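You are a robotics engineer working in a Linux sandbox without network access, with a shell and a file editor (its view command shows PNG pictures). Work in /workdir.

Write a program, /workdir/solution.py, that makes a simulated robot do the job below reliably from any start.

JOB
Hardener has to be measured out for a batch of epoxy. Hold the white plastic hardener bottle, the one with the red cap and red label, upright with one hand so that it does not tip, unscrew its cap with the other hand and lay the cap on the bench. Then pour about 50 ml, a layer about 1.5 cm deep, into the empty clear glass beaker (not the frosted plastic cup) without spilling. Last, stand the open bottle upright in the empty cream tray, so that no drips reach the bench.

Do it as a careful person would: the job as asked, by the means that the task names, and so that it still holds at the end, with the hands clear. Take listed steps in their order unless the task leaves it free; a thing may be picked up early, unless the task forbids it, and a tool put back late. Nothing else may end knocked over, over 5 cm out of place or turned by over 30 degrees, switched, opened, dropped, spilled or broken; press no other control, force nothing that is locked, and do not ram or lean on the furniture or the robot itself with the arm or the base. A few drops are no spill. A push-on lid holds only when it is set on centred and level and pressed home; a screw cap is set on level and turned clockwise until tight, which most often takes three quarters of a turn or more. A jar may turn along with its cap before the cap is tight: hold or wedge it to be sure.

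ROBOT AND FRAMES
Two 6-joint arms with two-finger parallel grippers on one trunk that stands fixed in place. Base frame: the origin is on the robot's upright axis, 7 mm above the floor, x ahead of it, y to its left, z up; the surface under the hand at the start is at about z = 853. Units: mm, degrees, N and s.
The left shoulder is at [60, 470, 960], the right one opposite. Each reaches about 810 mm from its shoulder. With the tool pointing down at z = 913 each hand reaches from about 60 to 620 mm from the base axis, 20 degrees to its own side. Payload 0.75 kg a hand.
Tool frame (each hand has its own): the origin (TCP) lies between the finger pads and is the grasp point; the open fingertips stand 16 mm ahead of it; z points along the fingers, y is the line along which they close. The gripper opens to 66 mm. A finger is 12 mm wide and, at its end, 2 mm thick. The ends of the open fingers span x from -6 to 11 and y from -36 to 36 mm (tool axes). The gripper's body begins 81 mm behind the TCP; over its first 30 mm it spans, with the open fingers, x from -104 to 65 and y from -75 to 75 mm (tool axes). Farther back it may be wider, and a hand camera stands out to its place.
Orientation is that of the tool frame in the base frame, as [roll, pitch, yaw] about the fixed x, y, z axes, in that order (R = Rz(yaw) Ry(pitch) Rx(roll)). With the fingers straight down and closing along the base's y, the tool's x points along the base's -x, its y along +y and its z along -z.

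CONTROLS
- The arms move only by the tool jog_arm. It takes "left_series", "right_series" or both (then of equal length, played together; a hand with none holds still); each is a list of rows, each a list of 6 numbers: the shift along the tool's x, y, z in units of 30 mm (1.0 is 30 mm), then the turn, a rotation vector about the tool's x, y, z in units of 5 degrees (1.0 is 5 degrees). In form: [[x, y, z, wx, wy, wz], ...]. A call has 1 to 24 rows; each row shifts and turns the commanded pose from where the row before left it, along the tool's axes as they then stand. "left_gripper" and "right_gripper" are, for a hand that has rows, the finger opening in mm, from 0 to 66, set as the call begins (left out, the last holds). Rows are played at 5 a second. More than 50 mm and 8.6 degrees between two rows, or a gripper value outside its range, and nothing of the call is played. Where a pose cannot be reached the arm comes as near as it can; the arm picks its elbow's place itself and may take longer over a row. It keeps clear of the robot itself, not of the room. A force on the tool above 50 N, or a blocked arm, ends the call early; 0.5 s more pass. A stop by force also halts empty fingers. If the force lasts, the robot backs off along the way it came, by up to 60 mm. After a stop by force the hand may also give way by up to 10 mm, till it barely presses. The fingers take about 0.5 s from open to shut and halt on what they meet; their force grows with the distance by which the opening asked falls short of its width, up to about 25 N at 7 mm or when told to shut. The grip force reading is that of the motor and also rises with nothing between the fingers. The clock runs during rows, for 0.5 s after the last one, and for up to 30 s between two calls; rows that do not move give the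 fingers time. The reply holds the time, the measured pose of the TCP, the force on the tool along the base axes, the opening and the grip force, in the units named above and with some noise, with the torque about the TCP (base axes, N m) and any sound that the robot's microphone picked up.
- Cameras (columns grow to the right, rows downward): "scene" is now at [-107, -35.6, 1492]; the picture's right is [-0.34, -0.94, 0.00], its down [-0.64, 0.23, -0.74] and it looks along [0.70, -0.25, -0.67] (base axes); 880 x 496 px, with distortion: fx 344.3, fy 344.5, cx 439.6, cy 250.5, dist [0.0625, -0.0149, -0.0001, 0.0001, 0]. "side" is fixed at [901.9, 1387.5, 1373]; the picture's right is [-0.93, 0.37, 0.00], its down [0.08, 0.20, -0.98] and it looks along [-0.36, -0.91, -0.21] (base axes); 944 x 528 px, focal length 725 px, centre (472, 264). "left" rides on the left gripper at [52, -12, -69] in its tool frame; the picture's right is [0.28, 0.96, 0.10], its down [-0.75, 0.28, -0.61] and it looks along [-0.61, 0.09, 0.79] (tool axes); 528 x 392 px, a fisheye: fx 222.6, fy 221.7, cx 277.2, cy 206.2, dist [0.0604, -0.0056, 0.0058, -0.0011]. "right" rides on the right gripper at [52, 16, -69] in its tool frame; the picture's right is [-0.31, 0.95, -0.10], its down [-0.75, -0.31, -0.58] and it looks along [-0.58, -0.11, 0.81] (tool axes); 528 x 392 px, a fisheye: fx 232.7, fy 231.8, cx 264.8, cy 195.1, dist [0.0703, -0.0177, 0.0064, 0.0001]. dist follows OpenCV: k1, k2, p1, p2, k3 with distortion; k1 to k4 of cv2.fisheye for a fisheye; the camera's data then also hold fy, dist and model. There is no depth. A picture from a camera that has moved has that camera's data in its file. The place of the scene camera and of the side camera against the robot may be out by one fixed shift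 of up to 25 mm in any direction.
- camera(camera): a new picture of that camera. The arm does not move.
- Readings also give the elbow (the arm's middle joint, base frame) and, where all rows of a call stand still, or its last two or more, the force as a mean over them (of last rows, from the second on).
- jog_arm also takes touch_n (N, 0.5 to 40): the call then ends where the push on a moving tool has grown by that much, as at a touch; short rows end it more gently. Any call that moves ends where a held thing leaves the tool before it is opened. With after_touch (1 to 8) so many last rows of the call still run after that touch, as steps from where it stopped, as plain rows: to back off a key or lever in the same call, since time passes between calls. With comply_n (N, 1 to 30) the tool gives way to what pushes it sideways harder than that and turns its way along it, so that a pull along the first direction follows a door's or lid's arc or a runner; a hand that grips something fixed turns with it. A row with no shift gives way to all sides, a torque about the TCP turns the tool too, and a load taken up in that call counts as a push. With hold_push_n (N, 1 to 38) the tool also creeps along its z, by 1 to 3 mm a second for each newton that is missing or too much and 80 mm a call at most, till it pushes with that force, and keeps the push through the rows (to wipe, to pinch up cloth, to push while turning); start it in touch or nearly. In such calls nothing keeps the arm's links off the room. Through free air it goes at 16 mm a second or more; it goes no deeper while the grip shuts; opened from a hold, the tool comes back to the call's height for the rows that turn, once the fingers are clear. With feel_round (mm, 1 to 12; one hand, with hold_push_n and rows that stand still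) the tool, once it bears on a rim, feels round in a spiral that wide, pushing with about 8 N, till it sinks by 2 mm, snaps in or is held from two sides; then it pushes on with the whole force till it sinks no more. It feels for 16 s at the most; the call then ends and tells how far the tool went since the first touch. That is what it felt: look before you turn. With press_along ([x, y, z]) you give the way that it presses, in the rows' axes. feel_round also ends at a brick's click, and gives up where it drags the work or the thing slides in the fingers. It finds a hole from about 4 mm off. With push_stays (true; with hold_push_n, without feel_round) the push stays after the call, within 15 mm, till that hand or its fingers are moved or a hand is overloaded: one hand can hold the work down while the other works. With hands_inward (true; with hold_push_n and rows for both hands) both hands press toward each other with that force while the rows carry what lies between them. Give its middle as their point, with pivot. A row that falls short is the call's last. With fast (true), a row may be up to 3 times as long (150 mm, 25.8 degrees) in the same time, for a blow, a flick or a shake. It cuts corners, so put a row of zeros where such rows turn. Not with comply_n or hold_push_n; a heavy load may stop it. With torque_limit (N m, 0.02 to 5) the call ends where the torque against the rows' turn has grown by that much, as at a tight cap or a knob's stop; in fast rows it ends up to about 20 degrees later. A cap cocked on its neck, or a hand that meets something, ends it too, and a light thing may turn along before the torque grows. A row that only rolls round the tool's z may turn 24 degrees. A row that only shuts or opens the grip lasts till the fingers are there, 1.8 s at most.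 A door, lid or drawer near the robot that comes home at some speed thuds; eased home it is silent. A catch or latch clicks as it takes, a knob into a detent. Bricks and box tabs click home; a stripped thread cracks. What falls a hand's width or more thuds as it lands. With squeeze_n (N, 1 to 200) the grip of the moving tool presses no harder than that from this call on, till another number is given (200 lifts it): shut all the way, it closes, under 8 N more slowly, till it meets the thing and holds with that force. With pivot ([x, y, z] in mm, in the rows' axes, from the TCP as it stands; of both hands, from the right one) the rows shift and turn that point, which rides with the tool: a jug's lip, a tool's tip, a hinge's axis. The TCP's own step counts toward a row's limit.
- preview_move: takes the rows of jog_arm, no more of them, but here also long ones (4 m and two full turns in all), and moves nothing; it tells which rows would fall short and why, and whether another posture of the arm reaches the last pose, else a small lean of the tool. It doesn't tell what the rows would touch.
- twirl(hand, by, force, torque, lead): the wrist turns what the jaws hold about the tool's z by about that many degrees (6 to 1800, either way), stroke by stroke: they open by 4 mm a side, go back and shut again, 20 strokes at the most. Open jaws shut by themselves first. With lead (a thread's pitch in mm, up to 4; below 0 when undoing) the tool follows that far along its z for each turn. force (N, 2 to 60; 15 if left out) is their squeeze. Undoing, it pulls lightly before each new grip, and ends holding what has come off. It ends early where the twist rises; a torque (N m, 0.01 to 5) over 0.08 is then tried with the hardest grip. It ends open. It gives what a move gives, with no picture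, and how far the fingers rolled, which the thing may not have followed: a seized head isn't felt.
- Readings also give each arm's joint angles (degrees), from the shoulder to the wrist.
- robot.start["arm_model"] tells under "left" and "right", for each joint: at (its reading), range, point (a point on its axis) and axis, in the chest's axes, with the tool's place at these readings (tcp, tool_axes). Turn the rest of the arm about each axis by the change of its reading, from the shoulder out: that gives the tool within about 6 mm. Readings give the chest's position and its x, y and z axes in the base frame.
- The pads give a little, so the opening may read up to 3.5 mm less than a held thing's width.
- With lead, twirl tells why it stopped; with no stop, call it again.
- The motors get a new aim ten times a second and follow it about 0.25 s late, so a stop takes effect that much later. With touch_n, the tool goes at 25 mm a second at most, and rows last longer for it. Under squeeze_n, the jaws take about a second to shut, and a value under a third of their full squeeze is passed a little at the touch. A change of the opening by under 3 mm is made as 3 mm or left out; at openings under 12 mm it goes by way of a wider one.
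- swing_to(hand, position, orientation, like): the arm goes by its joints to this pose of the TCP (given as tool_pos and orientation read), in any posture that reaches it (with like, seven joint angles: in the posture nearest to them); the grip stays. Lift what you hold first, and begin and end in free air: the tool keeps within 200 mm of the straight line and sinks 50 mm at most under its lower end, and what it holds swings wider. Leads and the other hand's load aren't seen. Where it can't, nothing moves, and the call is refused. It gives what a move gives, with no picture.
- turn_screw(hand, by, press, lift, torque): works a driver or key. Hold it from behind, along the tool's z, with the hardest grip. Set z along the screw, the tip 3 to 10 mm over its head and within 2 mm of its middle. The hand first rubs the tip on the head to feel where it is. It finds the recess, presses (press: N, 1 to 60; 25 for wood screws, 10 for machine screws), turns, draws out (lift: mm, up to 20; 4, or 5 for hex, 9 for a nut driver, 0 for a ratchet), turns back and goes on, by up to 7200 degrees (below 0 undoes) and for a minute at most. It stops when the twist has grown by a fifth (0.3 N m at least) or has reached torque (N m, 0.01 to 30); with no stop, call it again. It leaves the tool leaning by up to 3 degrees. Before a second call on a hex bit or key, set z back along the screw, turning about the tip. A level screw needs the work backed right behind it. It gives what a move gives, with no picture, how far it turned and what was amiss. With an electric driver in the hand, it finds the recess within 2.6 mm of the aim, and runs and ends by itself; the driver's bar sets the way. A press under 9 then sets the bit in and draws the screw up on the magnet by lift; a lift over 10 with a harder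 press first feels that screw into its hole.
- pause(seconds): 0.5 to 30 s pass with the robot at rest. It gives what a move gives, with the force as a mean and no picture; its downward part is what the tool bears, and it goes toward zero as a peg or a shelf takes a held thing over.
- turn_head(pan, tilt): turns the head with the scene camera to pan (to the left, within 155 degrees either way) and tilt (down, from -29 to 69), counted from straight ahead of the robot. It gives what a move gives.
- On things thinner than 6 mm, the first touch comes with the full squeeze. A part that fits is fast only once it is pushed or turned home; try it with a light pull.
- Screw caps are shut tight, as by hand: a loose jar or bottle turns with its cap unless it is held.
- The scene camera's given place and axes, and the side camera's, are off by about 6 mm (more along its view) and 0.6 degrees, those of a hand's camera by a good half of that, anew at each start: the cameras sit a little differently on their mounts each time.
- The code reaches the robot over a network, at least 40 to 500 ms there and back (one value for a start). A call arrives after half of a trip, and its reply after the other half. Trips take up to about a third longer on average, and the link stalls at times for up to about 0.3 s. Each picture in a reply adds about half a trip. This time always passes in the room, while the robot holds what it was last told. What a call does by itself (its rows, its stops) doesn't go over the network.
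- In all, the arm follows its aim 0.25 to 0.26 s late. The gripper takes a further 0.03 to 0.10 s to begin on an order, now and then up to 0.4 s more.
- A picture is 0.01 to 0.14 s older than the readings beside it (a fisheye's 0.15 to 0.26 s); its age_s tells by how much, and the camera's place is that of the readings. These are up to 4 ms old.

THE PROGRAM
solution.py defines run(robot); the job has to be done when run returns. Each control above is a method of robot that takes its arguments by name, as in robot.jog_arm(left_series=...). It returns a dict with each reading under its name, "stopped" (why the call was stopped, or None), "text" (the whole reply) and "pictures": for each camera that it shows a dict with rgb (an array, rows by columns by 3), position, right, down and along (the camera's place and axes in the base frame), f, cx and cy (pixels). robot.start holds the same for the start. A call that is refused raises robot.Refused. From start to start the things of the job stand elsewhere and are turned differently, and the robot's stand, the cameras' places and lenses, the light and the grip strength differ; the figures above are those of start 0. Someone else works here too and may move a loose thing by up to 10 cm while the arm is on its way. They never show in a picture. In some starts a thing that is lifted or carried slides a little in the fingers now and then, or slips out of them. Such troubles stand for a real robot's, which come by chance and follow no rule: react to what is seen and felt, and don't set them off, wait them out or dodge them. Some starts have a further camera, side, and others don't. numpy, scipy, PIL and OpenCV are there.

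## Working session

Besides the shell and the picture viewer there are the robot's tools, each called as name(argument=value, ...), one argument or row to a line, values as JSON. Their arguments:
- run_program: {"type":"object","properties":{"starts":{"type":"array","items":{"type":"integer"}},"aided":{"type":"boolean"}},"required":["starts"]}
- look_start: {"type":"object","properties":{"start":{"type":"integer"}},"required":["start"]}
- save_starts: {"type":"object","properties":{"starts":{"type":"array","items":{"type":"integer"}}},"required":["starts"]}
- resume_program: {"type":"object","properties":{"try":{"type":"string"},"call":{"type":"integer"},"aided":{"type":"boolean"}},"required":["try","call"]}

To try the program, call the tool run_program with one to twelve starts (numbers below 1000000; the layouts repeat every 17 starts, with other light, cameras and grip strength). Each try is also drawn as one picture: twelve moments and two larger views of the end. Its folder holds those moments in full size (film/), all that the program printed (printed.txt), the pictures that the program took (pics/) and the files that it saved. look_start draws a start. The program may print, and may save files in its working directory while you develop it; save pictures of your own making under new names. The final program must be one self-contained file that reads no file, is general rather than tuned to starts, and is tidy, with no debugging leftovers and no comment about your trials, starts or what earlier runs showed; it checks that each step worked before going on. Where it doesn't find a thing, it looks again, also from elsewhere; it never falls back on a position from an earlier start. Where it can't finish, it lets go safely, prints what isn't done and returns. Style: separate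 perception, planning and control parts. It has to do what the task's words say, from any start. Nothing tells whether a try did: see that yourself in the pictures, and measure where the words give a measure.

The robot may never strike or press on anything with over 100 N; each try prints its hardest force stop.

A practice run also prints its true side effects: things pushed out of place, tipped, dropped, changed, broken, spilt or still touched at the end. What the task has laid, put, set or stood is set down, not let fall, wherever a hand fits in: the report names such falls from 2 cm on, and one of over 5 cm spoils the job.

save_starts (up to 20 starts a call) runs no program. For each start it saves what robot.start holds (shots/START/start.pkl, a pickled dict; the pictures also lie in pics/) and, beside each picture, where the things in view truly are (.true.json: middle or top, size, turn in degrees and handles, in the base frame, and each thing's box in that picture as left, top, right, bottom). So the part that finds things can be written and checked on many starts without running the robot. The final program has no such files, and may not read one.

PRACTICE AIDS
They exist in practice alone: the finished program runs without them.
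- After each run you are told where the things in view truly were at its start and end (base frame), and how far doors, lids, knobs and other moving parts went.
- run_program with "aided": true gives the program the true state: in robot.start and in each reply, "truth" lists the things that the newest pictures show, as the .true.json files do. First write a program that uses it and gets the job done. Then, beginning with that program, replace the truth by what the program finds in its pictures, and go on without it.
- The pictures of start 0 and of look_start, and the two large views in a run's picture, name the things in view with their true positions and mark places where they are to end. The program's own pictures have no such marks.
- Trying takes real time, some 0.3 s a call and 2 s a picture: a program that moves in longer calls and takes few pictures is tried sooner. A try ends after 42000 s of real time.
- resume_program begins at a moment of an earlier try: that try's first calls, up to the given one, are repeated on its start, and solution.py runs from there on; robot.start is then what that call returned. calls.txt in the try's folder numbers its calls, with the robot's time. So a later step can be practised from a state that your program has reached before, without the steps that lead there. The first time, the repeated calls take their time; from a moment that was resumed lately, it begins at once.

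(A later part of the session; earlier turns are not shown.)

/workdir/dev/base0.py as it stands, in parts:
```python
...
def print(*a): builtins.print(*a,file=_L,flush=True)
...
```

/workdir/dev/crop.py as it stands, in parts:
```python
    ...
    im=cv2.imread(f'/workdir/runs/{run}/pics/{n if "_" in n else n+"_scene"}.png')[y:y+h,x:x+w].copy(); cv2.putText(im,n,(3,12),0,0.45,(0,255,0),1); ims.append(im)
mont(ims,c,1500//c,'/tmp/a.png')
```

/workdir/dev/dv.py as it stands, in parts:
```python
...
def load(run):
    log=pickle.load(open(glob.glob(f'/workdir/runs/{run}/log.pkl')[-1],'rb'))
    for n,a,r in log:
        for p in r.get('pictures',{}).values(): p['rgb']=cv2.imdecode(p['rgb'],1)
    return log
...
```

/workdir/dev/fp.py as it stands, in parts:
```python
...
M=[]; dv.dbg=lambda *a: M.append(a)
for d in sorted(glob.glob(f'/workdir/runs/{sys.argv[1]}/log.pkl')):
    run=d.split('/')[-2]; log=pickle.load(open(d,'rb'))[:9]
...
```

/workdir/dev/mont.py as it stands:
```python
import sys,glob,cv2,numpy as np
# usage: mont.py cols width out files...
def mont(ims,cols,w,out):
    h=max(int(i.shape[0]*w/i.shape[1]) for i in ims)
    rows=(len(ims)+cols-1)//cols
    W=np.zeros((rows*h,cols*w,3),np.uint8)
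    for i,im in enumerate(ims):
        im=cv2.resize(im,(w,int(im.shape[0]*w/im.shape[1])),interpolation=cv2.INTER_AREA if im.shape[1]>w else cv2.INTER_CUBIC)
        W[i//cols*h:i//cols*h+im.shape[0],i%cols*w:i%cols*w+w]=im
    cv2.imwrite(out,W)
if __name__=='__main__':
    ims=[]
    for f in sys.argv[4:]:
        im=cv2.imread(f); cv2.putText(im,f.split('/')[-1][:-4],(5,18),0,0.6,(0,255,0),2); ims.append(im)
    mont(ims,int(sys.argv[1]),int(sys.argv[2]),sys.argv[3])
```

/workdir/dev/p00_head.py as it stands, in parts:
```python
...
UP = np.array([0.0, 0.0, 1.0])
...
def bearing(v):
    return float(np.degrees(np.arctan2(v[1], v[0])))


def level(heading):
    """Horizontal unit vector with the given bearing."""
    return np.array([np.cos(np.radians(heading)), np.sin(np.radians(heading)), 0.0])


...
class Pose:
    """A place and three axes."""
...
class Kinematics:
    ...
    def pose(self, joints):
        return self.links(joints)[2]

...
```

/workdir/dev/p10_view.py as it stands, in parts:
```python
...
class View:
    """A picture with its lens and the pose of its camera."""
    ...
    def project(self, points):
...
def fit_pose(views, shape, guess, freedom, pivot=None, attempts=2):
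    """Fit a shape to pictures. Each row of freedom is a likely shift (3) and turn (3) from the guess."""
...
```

View /workdir/runs/020_start110/film.png

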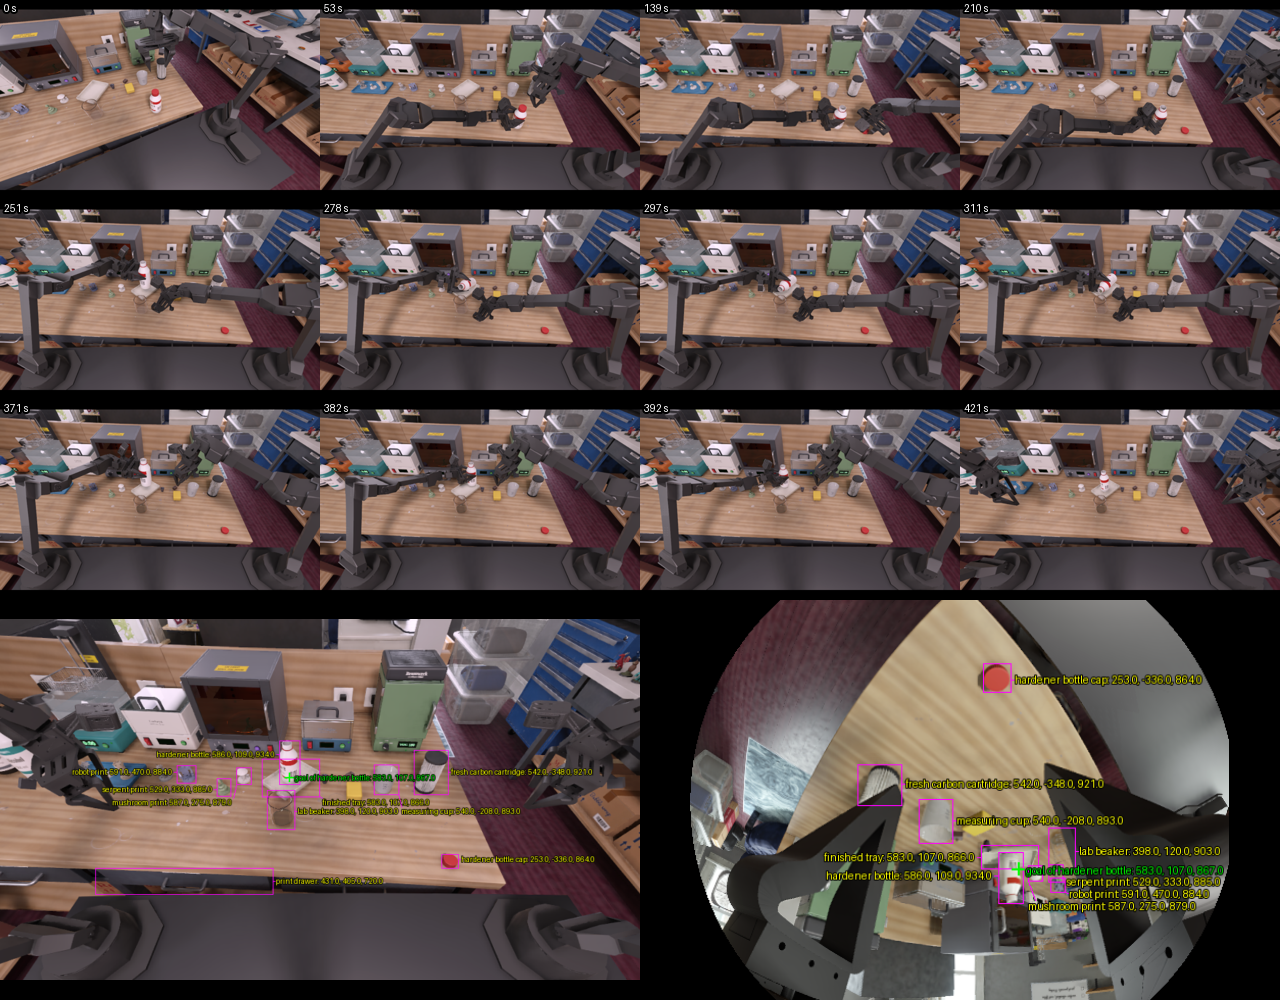

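run_program(
  starts=[111,112,113,114,115,116,117,118,119,120,121,122],
)

```text
start 111: the program ran to its end; ended at 411 s after 333 calls; force stops 0; side effects: none; picture: runs/021_start111/film.png
truly, at the start (base frame, mm): hardener bottle middle [416.0, -67.0, 937.0], turned 111.0 degrees; resin bench top [602.0, 459.0, 863.0], turned -84.0 degrees; lab beaker middle [395.0, 35.0, 911.0], turned 13.0 degrees; finished tray middle [677.0, 244.0, 873.0], turned -89.0 degrees; hardener bottle cap middle [416.0, -67.0, 1007.0], turned 111.0 degrees; measuring cup middle [620.0, -77.0, 901.0], turned -57.0 degrees
truly, at the end (base frame, mm): hardener bottle middle [682.0, 257.0, 941.0], turned 162.0 degrees; resin bench top [602.0, 459.0, 863.0], turned -84.0 degrees; lab beaker middle [395.0, 35.0, 911.0], turned 13.0 degrees; finished tray middle [677.0, 244.0, 873.0], turned -89.0 degrees; hardener bottle cap middle [414.0, -306.0, 871.0], turned -109.0 degrees; serpent print middle [590.0, 478.0, 892.0], turned -84.0 degrees; print drawer middle [452.0, 488.0, 728.0], slid to 0.0 (shut 0.0, open 330.0); mushroom print middle [634.0, 389.0, 887.0], turned 16.0 degrees
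truly, parts that move: glove drawer slides from 0 (shut) to 330 (open) mm: 0 at the start, 0 to 0 on the way, 0 at the end; fume filter door turns from 0 (shut) to 110 (open) degrees: 0 at the start, 0 to 0 on the way, 0 at the end; ultrasonic cleaner start key slides from 0 (shut) to 3 (open) mm: -0 at the start, -0 to -0 on the way, -0 at the end; fume filter speed dial turns from 0 (shut) to 120 (open) degrees: 0 at the start, 0 to 0 on the way, 0 at the end; ultrasonic cleaner power switch turns from -12 (shut) to 12 (open) degrees: -12 at the start, -12 to -12 on the way, -12 at the end; ultrasonic cleaner lid turns from 0 (shut) to 100 (open) degrees: -0 at the start, -0 to -0 on the way, -0 at the end; curing box power switch turns from -12 (shut) to 12 (open) degrees: -12 at the start, -12 to -12 on the way, -12 at the end; curing box door turns from 0 (shut) to 110 (open) degrees: 0 at the start, 0 to 0 on the way, 0 at the end
Setback: the left hand was stopped: stopped in row 8 (left hand): the held thing left the tool; the commanded pose is now the measured one
Done. The hardener stands 14.0 mm deep.

start 112: the program ran to its end; ended at 437 s after 309 calls; force stops 0; side effects: none; picture: runs/021_start112/film.png
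truly, at the start (base frame, mm): hardener bottle middle [503.0, -299.0, 937.0], turned 107.0 degrees; resin bench top [582.0, 358.0, 863.0], turned -87.0 degrees; lab beaker middle [484.0, -59.0, 910.0], turned 51.0 degrees; finished tray middle [457.0, 135.0, 873.0], turned -89.0 degrees; hardener bottle cap middle [503.0, -299.0, 1006.0], turned 107.0 degrees; robot print middle [585.0, 478.0, 891.0], turned -57.0 degrees; fresh carbon cartridge middle [628.0, -396.0, 928.0], turned -85.0 degrees; serpent print middle [571.0, 377.0, 892.0], turned -87.0 degrees; owl print middle [580.0, 558.0, 893.0], turned -87.0 degrees
truly, at the end (base frame, mm): hardener bottle middle [457.0, 134.0, 941.0], turned -169.0 degrees; resin bench top [582.0, 358.0, 863.0], turned -87.0 degrees; lab beaker middle [484.0, -59.0, 910.0], turned 51.0 degrees; finished tray middle [457.0, 135.0, 873.0], turned -89.0 degrees; hardener bottle cap middle [386.0, -314.0, 871.0], turned -70.0 degrees; serpent print middle [571.0, 377.0, 892.0], turned -87.0 degrees; robot print middle [585.0, 478.0, 891.0], turned -57.0 degrees; fresh carbon cartridge middle [628.0, -396.0, 928.0], turned -85.0 degrees; print drawer middle [433.0, 394.0, 727.0], slid to 0.0 (shut 0.0, open 330.0); owl print middle [580.0, 558.0, 893.0], turned -87.0 degrees
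truly, parts that move: print drawer slides from 0 (shut) to 330 (open) mm: 0 at the start, 0 to 0 on the way, 0 at the end; fume filter door turns from 0 (shut) to 110 (open) degrees: 0 at the start, 0 to 0 on the way, 0 at the end; glove drawer slides from 0 (shut) to 330 (open) mm: 0 at the start, 0 to 0 on the way, 0 at the end; fume filter speed dial turns from 0 (shut) to 120 (open) degrees: 0 at the start, 0 to 0 on the way, 0 at the end; ultrasonic cleaner start key slides from 0 (shut) to 3 (open) mm: -0 at the start, -0 to -0 on the way, -0 at the end; ultrasonic cleaner power switch turns from -12 (shut) to 12 (open) degrees: -12 at the start, -12 to -12 on the way, -12 at the end; curing box power switch turns from -12 (shut) to 12 (open) degrees: -12 at the start, -12 to -12 on the way, -12 at the end; ultrasonic cleaner lid turns from 0 (shut) to 100 (open) degrees: -0 at the start, -0 to -0 on the way, -0 at the end
Setback: the right hand was stopped: stopped in row 5 (right hand): the held thing left the tool; the commanded pose is now the measured one
Done. The hardener stands 14.8 mm deep.

start 113: the program ran to its end; ended at 309 s after 255 calls; force stops 0; side effects: none; picture: runs/021_start113/film.png
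truly, at the start (base frame, mm): hardener bottle middle [403.0, -152.0, 940.0], turned -148.0 degrees; resin bench top [599.0, 359.0, 866.0], turned -83.0 degrees; lab beaker middle [437.0, 168.0, 913.0], turned 97.0 degrees; finished tray middle [654.0, 136.0, 876.0], turned -11.0 degrees; hardener bottle cap middle [403.0, -152.0, 1009.0], turned -148.0 degrees
truly, at the end (base frame, mm): hardener bottle middle [657.0, 140.0, 944.0], turned -144.0 degrees; resin bench top [599.0, 359.0, 866.0], turned -83.0 degrees; lab beaker middle [437.0, 168.0, 913.0], turned 97.0 degrees; finished tray middle [654.0, 136.0, 876.0], turned -11.0 degrees; hardener bottle cap middle [425.0, -292.0, 874.0], turned 18.0 degrees; mushroom print middle [569.0, 340.0, 889.0], turned -74.0 degrees; robot print middle [595.0, 480.0, 893.0], turned -53.0 degrees; print drawer middle [449.0, 387.0, 730.0], slid to 0.0 (shut 0.0, open 330.0); owl print middle [586.0, 559.0, 896.0], turned -83.0 degrees
truly, parts that move: print drawer slides from 0 (shut) to 330 (open) mm: 0 at the start, 0 to 0 on the way, 0 at the end; glove drawer slides from 0 (shut) to 330 (open) mm: 0 at the start, 0 to 0 on the way, 0 at the end; ultrasonic cleaner start key slides from 0 (shut) to 3 (open) mm: -0 at the start, -0 to -0 on the way, -0 at the end; fume filter door turns from 0 (shut) to 110 (open) degrees: 0 at the start, 0 to 0 on the way, 0 at the end; fume filter speed dial turns from 0 (shut) to 120 (open) degrees: 0 at the start, 0 to 0 on the way, 0 at the end; ultrasonic cleaner power switch turns from -12 (shut) to 12 (open) degrees: -12 at the start, -12 to -12 on the way, -12 at the end; curing box power switch turns from -12 (shut) to 12 (open) degrees: -12 at the start, -12 to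 -12 on the way, -12 at the end; curing box start key slides from 0 (shut) to 3 (open) mm: -0 at the start, -0 to -0 on the way, -0 at the end
Done. The hardener stands 14.8 mm deep.

start 114: the program ran to its end; ended at 365 s after 314 calls; force stops 0; side effects: none; picture: runs/021_start114/film.png
truly, at the start (base frame, mm): hardener bottle middle [455.0, -71.0, 925.0], turned 87.0 degrees; resin bench top [590.0, 327.0, 851.0], turned -84.0 degrees; lab beaker middle [429.0, 24.0, 898.0], turned -105.0 degrees; finished tray middle [654.0, 129.0, 861.0], turned 101.0 degrees; hardener bottle cap middle [455.0, -71.0, 994.0], turned 87.0 degrees; sponge middle [606.0, -134.0, 865.0]; mushroom print middle [551.0, 274.0, 875.0], turned -2.0 degrees; measuring cup middle [651.0, -229.0, 888.0], turned -84.0 degrees
truly, at the end (base frame, mm): hardener bottle middle [662.0, 135.0, 929.0], turned 129.0 degrees; resin bench top [590.0, 327.0, 851.0], turned -84.0 degrees; lab beaker middle [429.0, 24.0, 898.0], turned -105.0 degrees; finished tray middle [654.0, 128.0, 861.0], turned 101.0 degrees; hardener bottle cap middle [398.0, -282.0, 859.0], turned -112.0 degrees; mushroom print middle [551.0, 274.0, 875.0], turned -2.0 degrees; serpent print middle [578.0, 346.0, 880.0], turned -84.0 degrees; robot print middle [587.0, 447.0, 879.0], turned -54.0 degrees; owl print middle [578.0, 527.0, 881.0], turned -84.0 degrees; print drawer middle [439.0, 356.0, 715.0], slid to 0.0 (shut 0.0, open 330.0)
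truly, parts that move: glove drawer slides from 0 (shut) to 330 (open) mm: 0 at the start, 0 to 0 on the way, 0 at the end; ultrasonic cleaner start key slides from 0 (shut) to 3 (open) mm: -0 at the start, -0 to -0 on the way, -0 at the end; ultrasonic cleaner power switch turns from -12 (shut) to 12 (open) degrees: -12 at the start, -12 to -12 on the way, -12 at the end; curing box power switch turns from -12 (shut) to 12 (open) degrees: -12 at the start, -12 to -12 on the way, -12 at the end; fume filter speed dial turns from 0 (shut) to 120 (open) degrees: 0 at the start, 0 to 0 on the way, 0 at the end; ultrasonic cleaner lid turns from 0 (shut) to 100 (open) degrees: -0 at the start, -0 to -0 on the way, -0 at the end; curing box door turns from 0 (shut) to 110 (open) degrees: 0 at the start, 0 to 0 on the way, 0 at the end; curing box start key slides from 0 (shut) to 3 (open) mm: -0 at the start, -0 to -0 on the way, -0 at the end
Setback: the bottle has slid in the fingers
Done. The hardener stands 13.5 mm deep.

start 115: the program ran to its end; ended at 313 s after 263 calls; force stops 0; side effects: none; picture: runs/021_start115/film.png
truly, at the start (base frame, mm): hardener bottle middle [328.0, -195.0, 941.0], turned -163.0 degrees; resin bench top [552.0, 343.0, 867.0], turned -91.0 degrees; lab beaker middle [390.0, 119.0, 914.0], turned -159.0 degrees; finished tray middle [538.0, 64.0, 877.0], turned -174.0 degrees; hardener bottle cap middle [328.0, -195.0, 1011.0], turned -146.0 degrees; serpent print middle [501.0, 384.0, 896.0], turned -75.0 degrees; measuring cup middle [541.0, -217.0, 905.0], turned -91.0 degrees; sponge middle [508.0, -116.0, 881.0]; robot print middle [564.0, 463.0, 895.0], turned -61.0 degrees; fresh carbon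 cartridge middle [548.0, -357.0, 932.0], turned -91.0 degrees; owl print middle [566.0, 543.0, 897.0], turned -91.0 degrees; mushroom print middle [506.0, 261.0, 891.0], turned -59.0 degrees; tower print middle [563.0, 675.0, 900.0], turned -11.0 degrees; brass nozzle block middle [600.0, -104.0, 881.0], turned -56.0 degrees; airbrush cup middle [574.0, -28.0, 881.0], turned -91.0 degrees; curing box door middle [693.0, 282.0, 1051.0], turned to 0.0 degrees (shut 0.0, open 110.0)
truly, at the end (base frame, mm): hardener bottle middle [541.0, 64.0, 945.0], turned 167.0 degrees; resin bench top [552.0, 343.0, 867.0], turned -91.0 degrees; lab beaker middle [390.0, 119.0, 914.0], turned -159.0 degrees; finished tray middle [538.0, 64.0, 877.0], turned -174.0 degrees; hardener bottle cap middle [348.0, -332.0, 875.0], turned 15.0 degrees; serpent print middle [501.0, 384.0, 896.0], turned -75.0 degrees; fresh carbon cartridge middle [548.0, -357.0, 932.0], turned -91.0 degrees; mushroom print middle [506.0, 261.0, 891.0], turned -59.0 degrees; robot print middle [564.0, 463.0, 895.0], turned -61.0 degrees; measuring cup middle [541.0, -217.0, 905.0], turned -91.0 degrees; print drawer middle [406.0, 391.0, 731.0], slid to 0.0 (shut 0.0, open 330.0); owl print middle [566.0, 543.0, 897.0], turned -91.0 degrees
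truly, parts that move: curing box door turns from 0 (shut) to 110 (open) degrees: 0 at the start, 0 to 0 on the way, 0 at the end; print drawer slides from 0 (shut) to 330 (open) mm: 0 at the start, 0 to 0 on the way, 0 at the end; glove drawer slides from 0 (shut) to 330 (open) mm: 0 at the start, 0 to 0 on the way, 0 at the end; ultrasonic cleaner start key slides from 0 (shut) to 3 (open) mm: -0 at the start, -0 to -0 on the way, -0 at the end; fume filter speed dial turns from 0 (shut) to 120 (open) degrees: 0 at the start, 0 to 0 on the way, 0 at the end; fume filter door turns from 0 (shut) to 110 (open) degrees: 0 at the start, 0 to 0 on the way, 0 at the end; ultrasonic cleaner power switch turns from -12 (shut) to 12 (open) degrees: -12 at the start, -12 to -12 on the way, -12 at the end; curing box power switch turns from -12 (shut) to 12 (open) degrees: -12 at the start, -12 to -12 on the way, -12 at the end
Done. The hardener stands 15.0 mm deep.

start 116: the program ran to its end; ended at 403 s after 247 calls; force stops 0; side effects: none; picture: runs/021_start116/film.png
truly, at the start (base frame, mm): hardener bottle middle [395.0, -133.0, 932.0], turned 100.0 degrees; resin bench top [575.0, 445.0, 858.0], turned -85.0 degrees; lab beaker middle [490.0, 80.0, 906.0], turned 72.0 degrees; finished tray middle [573.0, 228.0, 868.0], turned 141.0 degrees; hardener bottle cap middle [395.0, -133.0, 1002.0], turned 100.0 degrees; fresh carbon cartridge middle [580.0, -264.0, 923.0], turned -100.0 degrees; sponge middle [581.0, -16.0, 873.0]; measuring cup middle [662.0, -150.0, 896.0], turned -123.0 degrees
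truly, at the end (base frame, mm): hardener bottle middle [577.0, 233.0, 936.0], turned 157.0 degrees; resin bench top [575.0, 445.0, 858.0], turned -85.0 degrees; lab beaker middle [490.0, 80.0, 906.0], turned 72.0 degrees; finished tray middle [573.0, 228.0, 868.0], turned 141.0 degrees; hardener bottle cap middle [416.0, -274.0, 866.0], turned -98.0 degrees; mushroom print middle [535.0, 396.0, 882.0], turned -70.0 degrees; serpent print middle [564.0, 464.0, 888.0], turned -85.0 degrees; fresh carbon cartridge middle [580.0, -264.0, 923.0], turned -100.0 degrees; robot print middle [575.0, 565.0, 886.0], turned -55.0 degrees; print drawer middle [425.0, 477.0, 723.0], slid to 0.0 (shut 0.0, open 330.0)
truly, parts that move: glove drawer slides from 0 (shut) to 330 (open) mm: 0 at the start, 0 to 0 on the way, 0 at the end; fume filter speed dial turns from 0 (shut) to 120 (open) degrees: 0 at the start, 0 to 0 on the way, 0 at the end; fume filter door turns from 0 (shut) to 110 (open) degrees: 0 at the start, 0 to 0 on the way, 0 at the end; ultrasonic cleaner start key slides from 0 (shut) to 3 (open) mm: -0 at the start, -0 to -0 on the way, -0 at the end; ultrasonic cleaner power switch turns from -12 (shut) to 12 (open) degrees: -12 at the start, -12 to -12 on the way, -12 at the end; ultrasonic cleaner lid turns from 0 (shut) to 100 (open) degrees: -0 at the start, -0 to -0 on the way, -0 at the end; curing box power switch turns from -12 (shut) to 12 (open) degrees: -12 at the start, -12 to -12 on the way, -12 at the end; curing box door turns from 0 (shut) to 110 (open) degrees: 0 at the start, 0 to 0 on the way, 0 at the end
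Done. The hardener stands 14.0 mm deep.

start 117: the program ran to its end; ended at 399 s after 320 calls; force stops 0; side effects: none; picture: runs/021_start117/film.png
truly, at the start (base frame, mm): hardener bottle middle [418.0, -82.0, 928.0], turned -156.0 degrees; resin bench top [600.0, 325.0, 854.0], turned -95.0 degrees; lab beaker middle [355.0, 156.0, 901.0], turned 2.0 degrees; finished tray middle [619.0, 106.0, 864.0], turned -52.0 degrees; hardener bottle cap middle [418.0, -82.0, 997.0], turned -156.0 degrees; sponge middle [526.0, -130.0, 868.0]; measuring cup middle [552.0, -233.0, 891.0], turned -95.0 degrees; mushroom print middle [520.0, 277.0, 878.0], turned -51.0 degrees; airbrush cup middle [563.0, -28.0, 868.0], turned -136.0 degrees; brass nozzle block middle [566.0, -84.0, 868.0], turned -77.0 degrees; fresh carbon cartridge middle [550.0, -373.0, 919.0], turned -95.0 degrees
truly, at the end (base frame, mm): hardener bottle middle [622.0, 107.0, 932.0], turned -158.0 degrees; resin bench top [600.0, 325.0, 854.0], turned -95.0 degrees; lab beaker middle [355.0, 156.0, 901.0], turned 2.0 degrees; finished tray middle [619.0, 106.0, 864.0], turned -52.0 degrees; hardener bottle cap middle [401.0, -261.0, 862.0], turned 5.0 degrees; fresh carbon cartridge middle [550.0, -373.0, 919.0], turned -95.0 degrees; mushroom print middle [520.0, 277.0, 878.0], turned -51.0 degrees; measuring cup middle [552.0, -233.0, 891.0], turned -95.0 degrees
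truly, parts that move: glove drawer slides from 0 (shut) to 330 (open) mm: 0 at the start, 0 to 0 on the way, 0 at the end; fume filter door turns from 0 (shut) to 110 (open) degrees: 0 at the start, 0 to 0 on the way, 0 at the end; ultrasonic cleaner start key slides from 0 (shut) to 3 (open) mm: -0 at the start, -0 to -0 on the way, -0 at the end; fume filter speed dial turns from 0 (shut) to 120 (open) degrees: 0 at the start, 0 to 0 on the way, 0 at the end; ultrasonic cleaner power switch turns from -12 (shut) to 12 (open) degrees: -12 at the start, -12 to -12 on the way, -12 at the end; curing box power switch turns from -12 (shut) to 12 (open) degrees: -12 at the start, -12 to -12 on the way, -12 at the end; curing box start key slides from 0 (shut) to 3 (open) mm: -0 at the start, -0 to -0 on the way, -0 at the end; curing box door turns from 0 (shut) to 110 (open) degrees: 0 at the start, 0 to 0 on the way, 0 at the end
Setback: the bottle has slid in the fingers
Done. The hardener stands 14.0 mm deep.

start 118: the program ran to its end; ended at 356 s after 261 calls; force stops 0; side effects: none; picture: runs/021_start118/film.png
truly, at the start (base frame, mm): hardener bottle middle [353.0, -129.0, 926.0], turned -89.0 degrees; resin bench top [564.0, 378.0, 852.0], turned -91.0 degrees; lab beaker middle [300.0, 208.0, 899.0], turned -35.0 degrees; finished tray middle [587.0, 156.0, 862.0], turned -62.0 degrees; hardener bottle cap middle [353.0, -129.0, 996.0], turned -8.0 degrees; sponge middle [523.0, -82.0, 866.0]; measuring cup middle [556.0, -182.0, 889.0], turned -91.0 degrees; airbrush cup middle [550.0, -12.0, 866.0], turned -130.0 degrees; brass nozzle block middle [588.0, -53.0, 866.0], turned -91.0 degrees; fresh carbon cartridge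 middle [565.0, -322.0, 917.0], turned -91.0 degrees
truly, at the end (base frame, mm): hardener bottle middle [589.0, 159.0, 930.0], turned -107.0 degrees; resin bench top [564.0, 378.0, 852.0], turned -91.0 degrees; lab beaker middle [300.0, 208.0, 899.0], turned -35.0 degrees; finished tray middle [587.0, 156.0, 862.0], turned -62.0 degrees; hardener bottle cap middle [388.0, -269.0, 860.0], turned 152.0 degrees; serpent print middle [508.0, 396.0, 881.0], turned -126.0 degrees; fresh carbon cartridge middle [565.0, -322.0, 917.0], turned -91.0 degrees; robot print middle [576.0, 497.0, 879.0], turned -61.0 degrees; mushroom print middle [589.0, 327.0, 875.0], turned 12.0 degrees
truly, parts that move: print drawer slides from 0 (shut) to 330 (open) mm: 0 at the start, 0 to 0 on the way, 0 at the end; glove drawer slides from 0 (shut) to 330 (open) mm: 0 at the start, 0 to 0 on the way, 0 at the end; ultrasonic cleaner start key slides from 0 (shut) to 3 (open) mm: -0 at the start, -0 to -0 on the way, -0 at the end; fume filter speed dial turns from 0 (shut) to 120 (open) degrees: 0 at the start, 0 to 0 on the way, 0 at the end; fume filter door turns from 0 (shut) to 110 (open) degrees: 0 at the start, 0 to 0 on the way, 0 at the end; ultrasonic cleaner power switch turns from -12 (shut) to 12 (open) degrees: -12 at the start, -12 to -12 on the way, -12 at the end; curing box power switch turns from -12 (shut) to 12 (open) degrees: -12 at the start, -12 to -12 on the way, -12 at the end; curing box door turns from 0 (shut) to 110 (open) degrees: 0 at the start, 0 to 0 on the way, 0 at the end
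Setback: the bottle has slid in the fingers
Done. The hardener stands 15.0 mm deep.

start 119: the program ran to its end; ended at 336 s after 242 calls; force stops 0; side effects: none; picture: runs/021_start119/film.png
truly, at the start (base frame, mm): hardener bottle middle [365.0, -132.0, 927.0], turned 24.0 degrees; resin bench top [524.0, 285.0, 853.0], turned -90.0 degrees; lab beaker middle [365.0, 122.0, 900.0], turned -163.0 degrees; finished tray middle [544.0, 81.0, 863.0], turned 58.0 degrees; hardener bottle cap middle [365.0, -132.0, 996.0], turned 24.0 degrees; sponge middle [489.0, -175.0, 867.0]; measuring cup middle [524.0, -275.0, 890.0], turned -90.0 degrees; mushroom print middle [479.0, 204.0, 876.0], turned -1.0 degrees; brass nozzle block middle [554.0, -145.0, 867.0], turned -90.0 degrees; serpent print middle [466.0, 294.0, 882.0], turned -51.0 degrees; fresh carbon cartridge middle [534.0, -415.0, 918.0], turned -90.0 degrees; airbrush cup middle [587.0, -87.0, 867.0], turned -91.0 degrees; curing box door middle [667.0, 227.0, 1037.0], turned to 0.0 degrees (shut 0.0, open 110.0); glove drawer middle [378.0, -211.0, 717.0], slid to 0.0 (shut 0.0, open 330.0)
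truly, at the end (base frame, mm): hardener bottle middle [539.0, 70.0, 931.0], turned 0.0 degrees; resin bench top [524.0, 285.0, 853.0], turned -90.0 degrees; lab beaker middle [365.0, 122.0, 900.0], turned -163.0 degrees; finished tray middle [544.0, 81.0, 863.0], turned 58.0 degrees; hardener bottle cap middle [377.0, -270.0, 861.0], turned -173.0 degrees; serpent print middle [466.0, 294.0, 882.0], turned -51.0 degrees; fresh carbon cartridge middle [534.0, -415.0, 918.0], turned -90.0 degrees; robot print middle [534.0, 405.0, 880.0], turned -60.0 degrees; measuring cup middle [524.0, -275.0, 890.0], turned -90.0 degrees; owl print middle [534.0, 485.0, 883.0], turned -90.0 degrees; mushroom print middle [479.0, 204.0, 876.0], turned -1.0 degrees; sponge middle [489.0, -175.0, 867.0]; tower print middle [529.0, 617.0, 885.0], turned -10.0 degrees; print drawer middle [377.0, 329.0, 717.0], slid to 0.0 (shut 0.0, open 330.0)
truly, parts that move: curing box door turns from 0 (shut) to 110 (open) degrees: 0 at the start, 0 to 0 on the way, 0 at the end; glove drawer slides from 0 (shut) to 330 (open) mm: 0 at the start, 0 to 0 on the way, 0 at the end; print drawer slides from 0 (shut) to 330 (open) mm: 0 at the start, 0 to 0 on the way, 0 at the end; ultrasonic cleaner power switch turns from -12 (shut) to 12 (open) degrees: -12 at the start, -12 to -12 on the way, -12 at the end; ultrasonic cleaner start key slides from 0 (shut) to 3 (open) mm: -0 at the start, -0 to -0 on the way, -0 at the end; curing box power switch turns from -12 (shut) to 12 (open) degrees: -12 at the start, -12 to -12 on the way, -12 at the end; fume filter speed dial turns from 0 (shut) to 120 (open) degrees: 0 at the start, 0 to 0 on the way, 0 at the end; fume filter door turns from 0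 (shut) to 110 (open) degrees: 0 at the start, 0 to 0 on the way, 0 at the end
Done. The hardener stands 13.8 mm deep.

start 120: the program ran to its end; ended at 330 s after 262 calls; force stops 0; side effects: none; picture: runs/021_start120/film.png
truly, at the start (base frame, mm): hardener bottle middle [438.0, -144.0, 930.0], turned -87.0 degrees; resin bench top [562.0, 442.0, 856.0], turned -91.0 degrees; lab beaker middle [392.0, 157.0, 904.0], turned 54.0 degrees; finished tray middle [590.0, 205.0, 866.0], turned -114.0 degrees; hardener bottle cap middle [438.0, -144.0, 1000.0], turned -87.0 degrees; measuring cup middle [534.0, -138.0, 894.0], turned -147.0 degrees; sponge middle [522.0, -18.0, 871.0]; fresh carbon cartridge middle [564.0, -258.0, 921.0], turned -91.0 degrees
truly, at the end (base frame, mm): hardener bottle middle [592.0, 207.0, 934.0], turned -64.0 degrees; resin bench top [562.0, 442.0, 856.0], turned -91.0 degrees; lab beaker middle [392.0, 157.0, 904.0], turned 54.0 degrees; finished tray middle [592.0, 204.0, 866.0], turned -114.0 degrees; hardener bottle cap middle [417.0, -285.0, 864.0], turned 33.0 degrees; mushroom print middle [519.0, 369.0, 880.0], turned -44.0 degrees; serpent print middle [552.0, 462.0, 886.0], turned -91.0 degrees; fresh carbon cartridge middle [564.0, -258.0, 921.0], turned -91.0 degrees; robot print middle [573.0, 561.0, 884.0], turned -61.0 degrees; print drawer middle [416.0, 488.0, 721.0], slid to 0.0 (shut 0.0, open 330.0); measuring cup middle [534.0, -138.0, 894.0], turned -147.0 degrees
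truly, parts that move: glove drawer slides from 0 (shut) to 330 (open) mm: 0 at the start, 0 to 0 on the way, 0 at the end; fume filter door turns from 0 (shut) to 110 (open) degrees: 0 at the start, 0 to 0 on the way, 0 at the end; ultrasonic cleaner start key slides from 0 (shut) to 3 (open) mm: -0 at the start, -0 to -0 on the way, -0 at the end; fume filter speed dial turns from 0 (shut) to 120 (open) degrees: 0 at the start, 0 to 0 on the way, 0 at the end; ultrasonic cleaner power switch turns from -12 (shut) to 12 (open) degrees: -12 at the start, -12 to -12 on the way, -12 at the end; ultrasonic cleaner lid turns from 0 (shut) to 100 (open) degrees: -0 at the start, -0 to -0 on the way, -0 at the end; curing box power switch turns from -12 (shut) to 12 (open) degrees: -12 at the start, -12 to -12 on the way, -12 at the end; curing box door turns from 0 (shut) to 110 (open) degrees: 0 at the start, 0 to 0 on the way, 0 at the end
Done. The hardener stands 14.2 mm deep.

start 121: the program ran to its end; ended at 383 s after 297 calls; force stops 0; side effects: none; picture: runs/021_start121/film.png
truly, at the start (base frame, mm): hardener bottle middle [451.0, -203.0, 926.0], turned -164.0 degrees; resin bench top [535.0, 417.0, 852.0], turned -87.0 degrees; lab beaker middle [447.0, 41.0, 899.0], turned -115.0 degrees; finished tray middle [610.0, 219.0, 862.0], turned 103.0 degrees; hardener bottle cap middle [451.0, -203.0, 995.0], turned -164.0 degrees; fresh carbon cartridge middle [539.0, -260.0, 917.0], turned -72.0 degrees; sponge middle [520.0, -44.0, 866.0]; airbrush cup middle [601.0, 64.0, 866.0], turned -80.0 degrees; measuring cup middle [599.0, -189.0, 890.0], turned -112.0 degrees; brass nozzle block middle [589.0, -30.0, 866.0],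 turned -99.0 degrees
truly, at the end (base frame, mm): hardener bottle middle [616.0, 226.0, 930.0], turned -100.0 degrees; resin bench top [535.0, 417.0, 852.0], turned -87.0 degrees; lab beaker middle [447.0, 41.0, 899.0], turned -115.0 degrees; finished tray middle [610.0, 219.0, 862.0], turned 103.0 degrees; hardener bottle cap middle [415.0, -322.0, 860.0], turned 9.0 degrees; serpent print middle [524.0, 437.0, 881.0], turned -87.0 degrees; mushroom print middle [553.0, 364.0, 876.0], turned -70.0 degrees; fresh carbon cartridge middle [539.0, -260.0, 917.0], turned -72.0 degrees; robot print middle [540.0, 537.0, 880.0], turned -57.0 degrees; print drawer middle [387.0, 456.0, 716.0], slid to 0.0 (shut 0.0, open 330.0); owl print middle [536.0, 617.0, 882.0], turned -87.0 degrees; curing box door middle [680.0, 365.0, 1036.0], turned to 0.0 degrees (shut 0.0, open 110.0)
truly, parts that move: print drawer slides from 0 (shut) to 330 (open) mm: 0 at the start, 0 to 0 on the way, 0 at the end; curing box door turns from 0 (shut) to 110 (open) degrees: 0 at the start, 0 to 0 on the way, 0 at the end; fume filter door turns from 0 (shut) to 110 (open) degrees: 0 at the start, 0 to 0 on the way, 0 at the end; glove drawer slides from 0 (shut) to 330 (open) mm: 0 at the start, 0 to 0 on the way, 0 at the end; fume filter speed dial turns from 0 (shut) to 120 (open) degrees: 0 at the start, 0 to 0 on the way, 0 at the end; ultrasonic cleaner start key slides from 0 (shut) to 3 (open) mm: -0 at the start, -0 to -0 on the way, -0 at the end; ultrasonic cleaner power switch turns from -12 (shut) to 12 (open) degrees: -12 at the start, -12 to -12 on the way, -12 at the end; ultrasonic cleaner lid turns from 0 (shut) to 100 (open) degrees: -0 at the start, -0 to -0 on the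 way, -0 at the end
Done. The hardener stands 13.8 mm deep.

start 122: the program ran to its end; ended at 333 s after 331 calls; force stops 0; side effects: none; picture: runs/021_start122/film.png
truly, at the start (base frame, mm): hardener bottle middle [413.0, -43.0, 944.0], turned 101.0 degrees; resin bench top [532.0, 417.0, 870.0], turned -89.0 degrees; lab beaker middle [310.0, 155.0, 917.0], turned -30.0 degrees; finished tray middle [486.0, 191.0, 880.0], turned -59.0 degrees; hardener bottle cap middle [413.0, -43.0, 1014.0], turned 147.0 degrees; fresh carbon cartridge middle [549.0, -283.0, 935.0], turned -89.0 degrees; sponge middle [502.0, -43.0, 884.0]; brass nozzle block middle [532.0, 21.0, 884.0], turned -111.0 degrees
truly, at the end (base frame, mm): hardener bottle middle [466.0, 221.0, 948.0], turned 92.0 degrees; resin bench top [532.0, 417.0, 870.0], turned -89.0 degrees; lab beaker middle [310.0, 155.0, 917.0], turned -30.0 degrees; finished tray middle [486.0, 191.0, 880.0], turned -59.0 degrees; hardener bottle cap middle [375.0, -259.0, 878.0], turned -53.0 degrees; serpent print middle [470.0, 436.0, 899.0], turned -61.0 degrees; fresh carbon cartridge middle [549.0, -283.0, 935.0], turned -89.0 degrees; robot print middle [541.0, 537.0, 898.0], turned -59.0 degrees; mushroom print middle [571.0, 326.0, 894.0], turned 19.0 degrees; print drawer middle [385.0, 461.0, 735.0], slid to 0.0 (shut 0.0, open 330.0); curing box door middle [675.0, 361.0, 1054.0], turned to 0.0 degrees (shut 0.0, open 110.0); measuring cup middle [537.0, -143.0, 908.0], turned -89.0 degrees; owl print middle [540.0, 617.0, 900.0], turned -89.0 degrees
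truly, parts that move: print drawer slides from 0 (shut) to 330 (open) mm: 0 at the start, 0 to 0 on the way, 0 at the end; curing box door turns from 0 (shut) to 110 (open) degrees: 0 at the start, 0 to 0 on the way, 0 at the end; glove drawer slides from 0 (shut) to 330 (open) mm: 0 at the start, 0 to 0 on the way, 0 at the end; fume filter door turns from 0 (shut) to 110 (open) degrees: 0 at the start, 0 to 0 on the way, 0 at the end; fume filter speed dial turns from 0 (shut) to 120 (open) degrees: 0 at the start, 0 to 0 on the way, 0 at the end; ultrasonic cleaner start key slides from 0 (shut) to 3 (open) mm: -0 at the start, -0 to -0 on the way, -0 at the end; ultrasonic cleaner power switch turns from -12 (shut) to 12 (open) degrees: -12 at the start, -12 to -12 on the way, -12 at the end; ultrasonic cleaner lid turns from 0 (shut) to 100 (open) degrees: -0 at the start, -0 to -0 on the way, -0 at the end
Setback: the bottle has slid in the fingers
Done. The hardener stands 15.2 mm deep.
```

```bash
cd /workdir/dev; cat > g9.py <<'E'
"""Montage of the right camera's last look at the beaker, and of the end, from clean-build runs."""
from dv import *
import dv
dv.dbg=lambda *a:None
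ims=[];ends=[]
for d in sorted(glob.glob(f'/workdir/runs/{sys.argv[1]}')):
    calls=[l.split()[3] for l in open(d+'/calls.txt')]
    last=max(i for i,c in enumerate(calls) if c=='pause')
    pics=sorted(glob.glob(d+'/pics/*.png'),key=lambda f:int(os.path.basename(f).split('_')[0]))
    f=pics[-calls[last:].count('camera')]; assert 'right' in f,f
    p=json.load(open(f[:-3]+'json')); p['rgb']=cv2.imread(f)[...,::-1]; v=View(p)
    h=level(bearing(v.pose.z)); best=None
    for dist in range(70,200,20):
        for side in (-25,0,25):
            g=Pose(v.pose.place+dist*h+side*np.cross(UP,h)-62*UP)
            fit=fit_pose([v],beaker_outline,g,np.diag([10.,10,8,0,0,0])[:3],attempts=1)
            if not best or fit.support>best.support: best=fit
    foot=best.pose.place; c=v.project(foot+42*UP); up=v.project(foot+84*UP)-v.project(foot); n=int(1.6*np.linalg.norm(up))
    im=cv2.resize(cv2.getRectSubPix(v.rgb,(n,n),(float(c[0]),float(c[1]))),(400,400),interpolation=cv2.INTER_CUBIC)
    im=cv2.warpAffine(im,cv2.getRotationMatrix2D((200,200),np.degrees(np.arctan2(up[0],-up[1])),1),(400,400),borderMode=cv2.BORDER_REFLECT)
    im=np.clip((im/np.median(im)-1)*170+125,0,255).astype(np.uint8)[...,::-1].copy()
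    cv2.putText(im,d.split('start')[-1],(4,18),0,0.6,(0,255,0),2); ims.append(im)
    e=cv2.imread(sorted(glob.glob(d+'/film/*'))[-1]); ends.append(d)
mont(ims,4,400,'/tmp/a.png')
print(sorted(os.listdir(ends[0]+'/film')))
E
./py g9.py '021_*'; for s in 111 112 114 117 118 122; do echo -n "$s: "; grep "turn_head" ../runs/021_start$s/calls.txt | tr '\n' ';'; grep pause ../runs/021_start$s/calls.txt | sed -n '1p;$p' | tr '\n' ';'; echo; done
```

```text
['00_0s.png', '01_53s.png', '02_132s.png', '03_191s.png', '04_245s.png', '05_269s.png', '06_292s.png', '07_306s.png', '08_363s.png', '09_377s.png', '10_386s.png', '11_411s.png']
111: 5 6.7 s turn_head;136 190.7 s turn_head;248 309.5 s pause;287 335.6 s pause;
112: 5 6.9 s turn_head;34 57.1 s turn_head;229 322.3 s pause;260 351.0 s pause;
114: 5 6.5 s turn_head;281 325.3 s turn_head;222 258.0 s pause;251 277.1 s pause;
117: 5 7.0 s turn_head;133 195.7 s turn_head;240 300.9 s pause;273 325.5 s pause;
118: 5 7.5 s turn_head;103 167.5 s turn_head;185 249.4 s pause;214 274.5 s pause;
122: 5 5.5 s turn_head;140 179.2 s turn_head;225 238.3 s pause;289 275.9 s pause;
```

View /tmp/a.png

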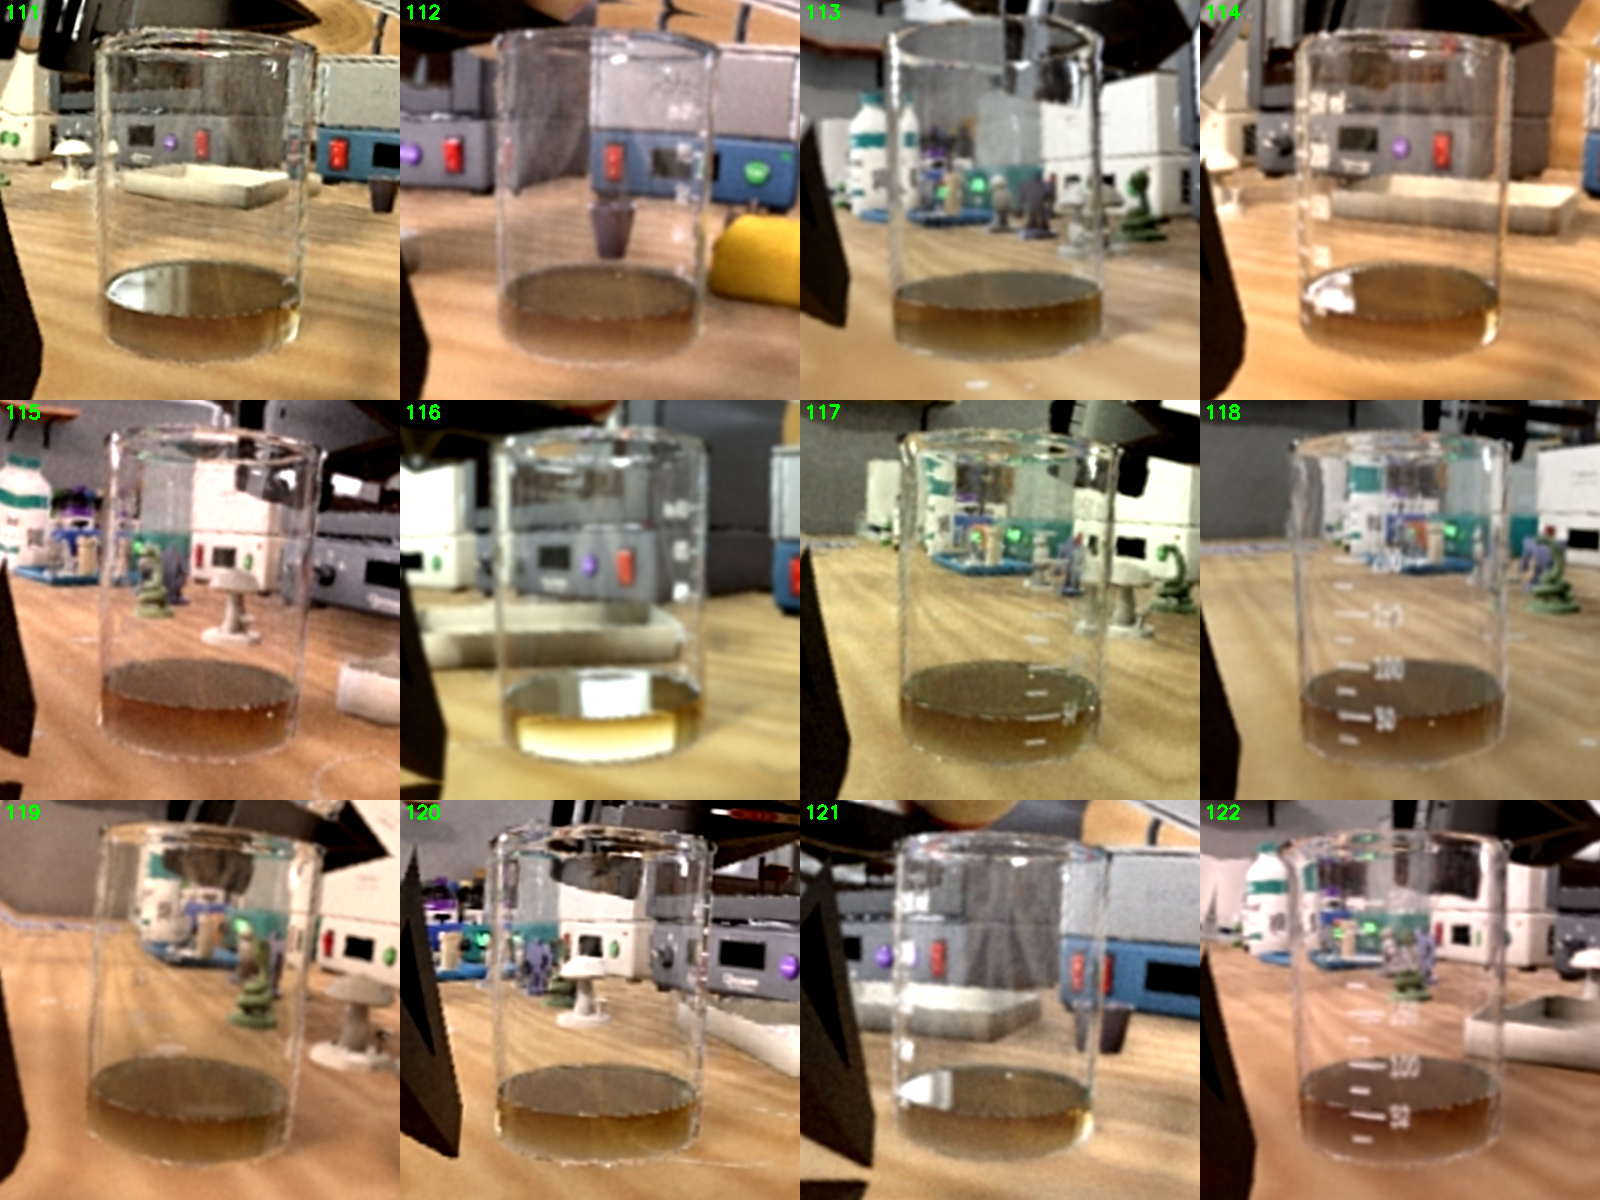

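```bash
cd /workdir/dev; cat > /tmp/t.py <<'E'
from dv import *
ims=[]
def add(f,t):
    im=cv2.imread(f); im=cv2.resize(im,(880,496))[100:380,200:720].copy(); cv2.putText(im,t,(4,20),0,0.7,(0,255,0),2); ims.append(cv2.resize(im,(400,215),interpolation=cv2.INTER_AREA))
for d in sorted(glob.glob('/workdir/runs/021_*')): add(sorted(glob.glob(d+'/film/*'))[-1],d[-3:]+' end')
for s,c in ((111,136),(112,34)):
    d=f'/workdir/runs/021_start{s}'; calls=[l.split()[3] for l in open(d+'/calls.txt')]
    pics=sorted(glob.glob(d+'/pics/*.png'),key=lambda f:int(os.path.basename(f).split('_')[0]))
    k=len(pics)-calls[c:].count('camera')
    add([f for f in pics[:k] if 'scene' in f][-1],f'{s} before slip'); add(pics[k],f'{s} after slip')
cv2.imwrite('/tmp/a.png',np.vstack([np.hstack(ims[i:i+4]) for i in range(0,16,4)]))
E
./py /tmp/t.py; cmp ../solution.py ../runs/021_start122/solution.py && echo same; grep -c "dbg\|truth\|open(" ../solution.py
```

```text
same
0
```

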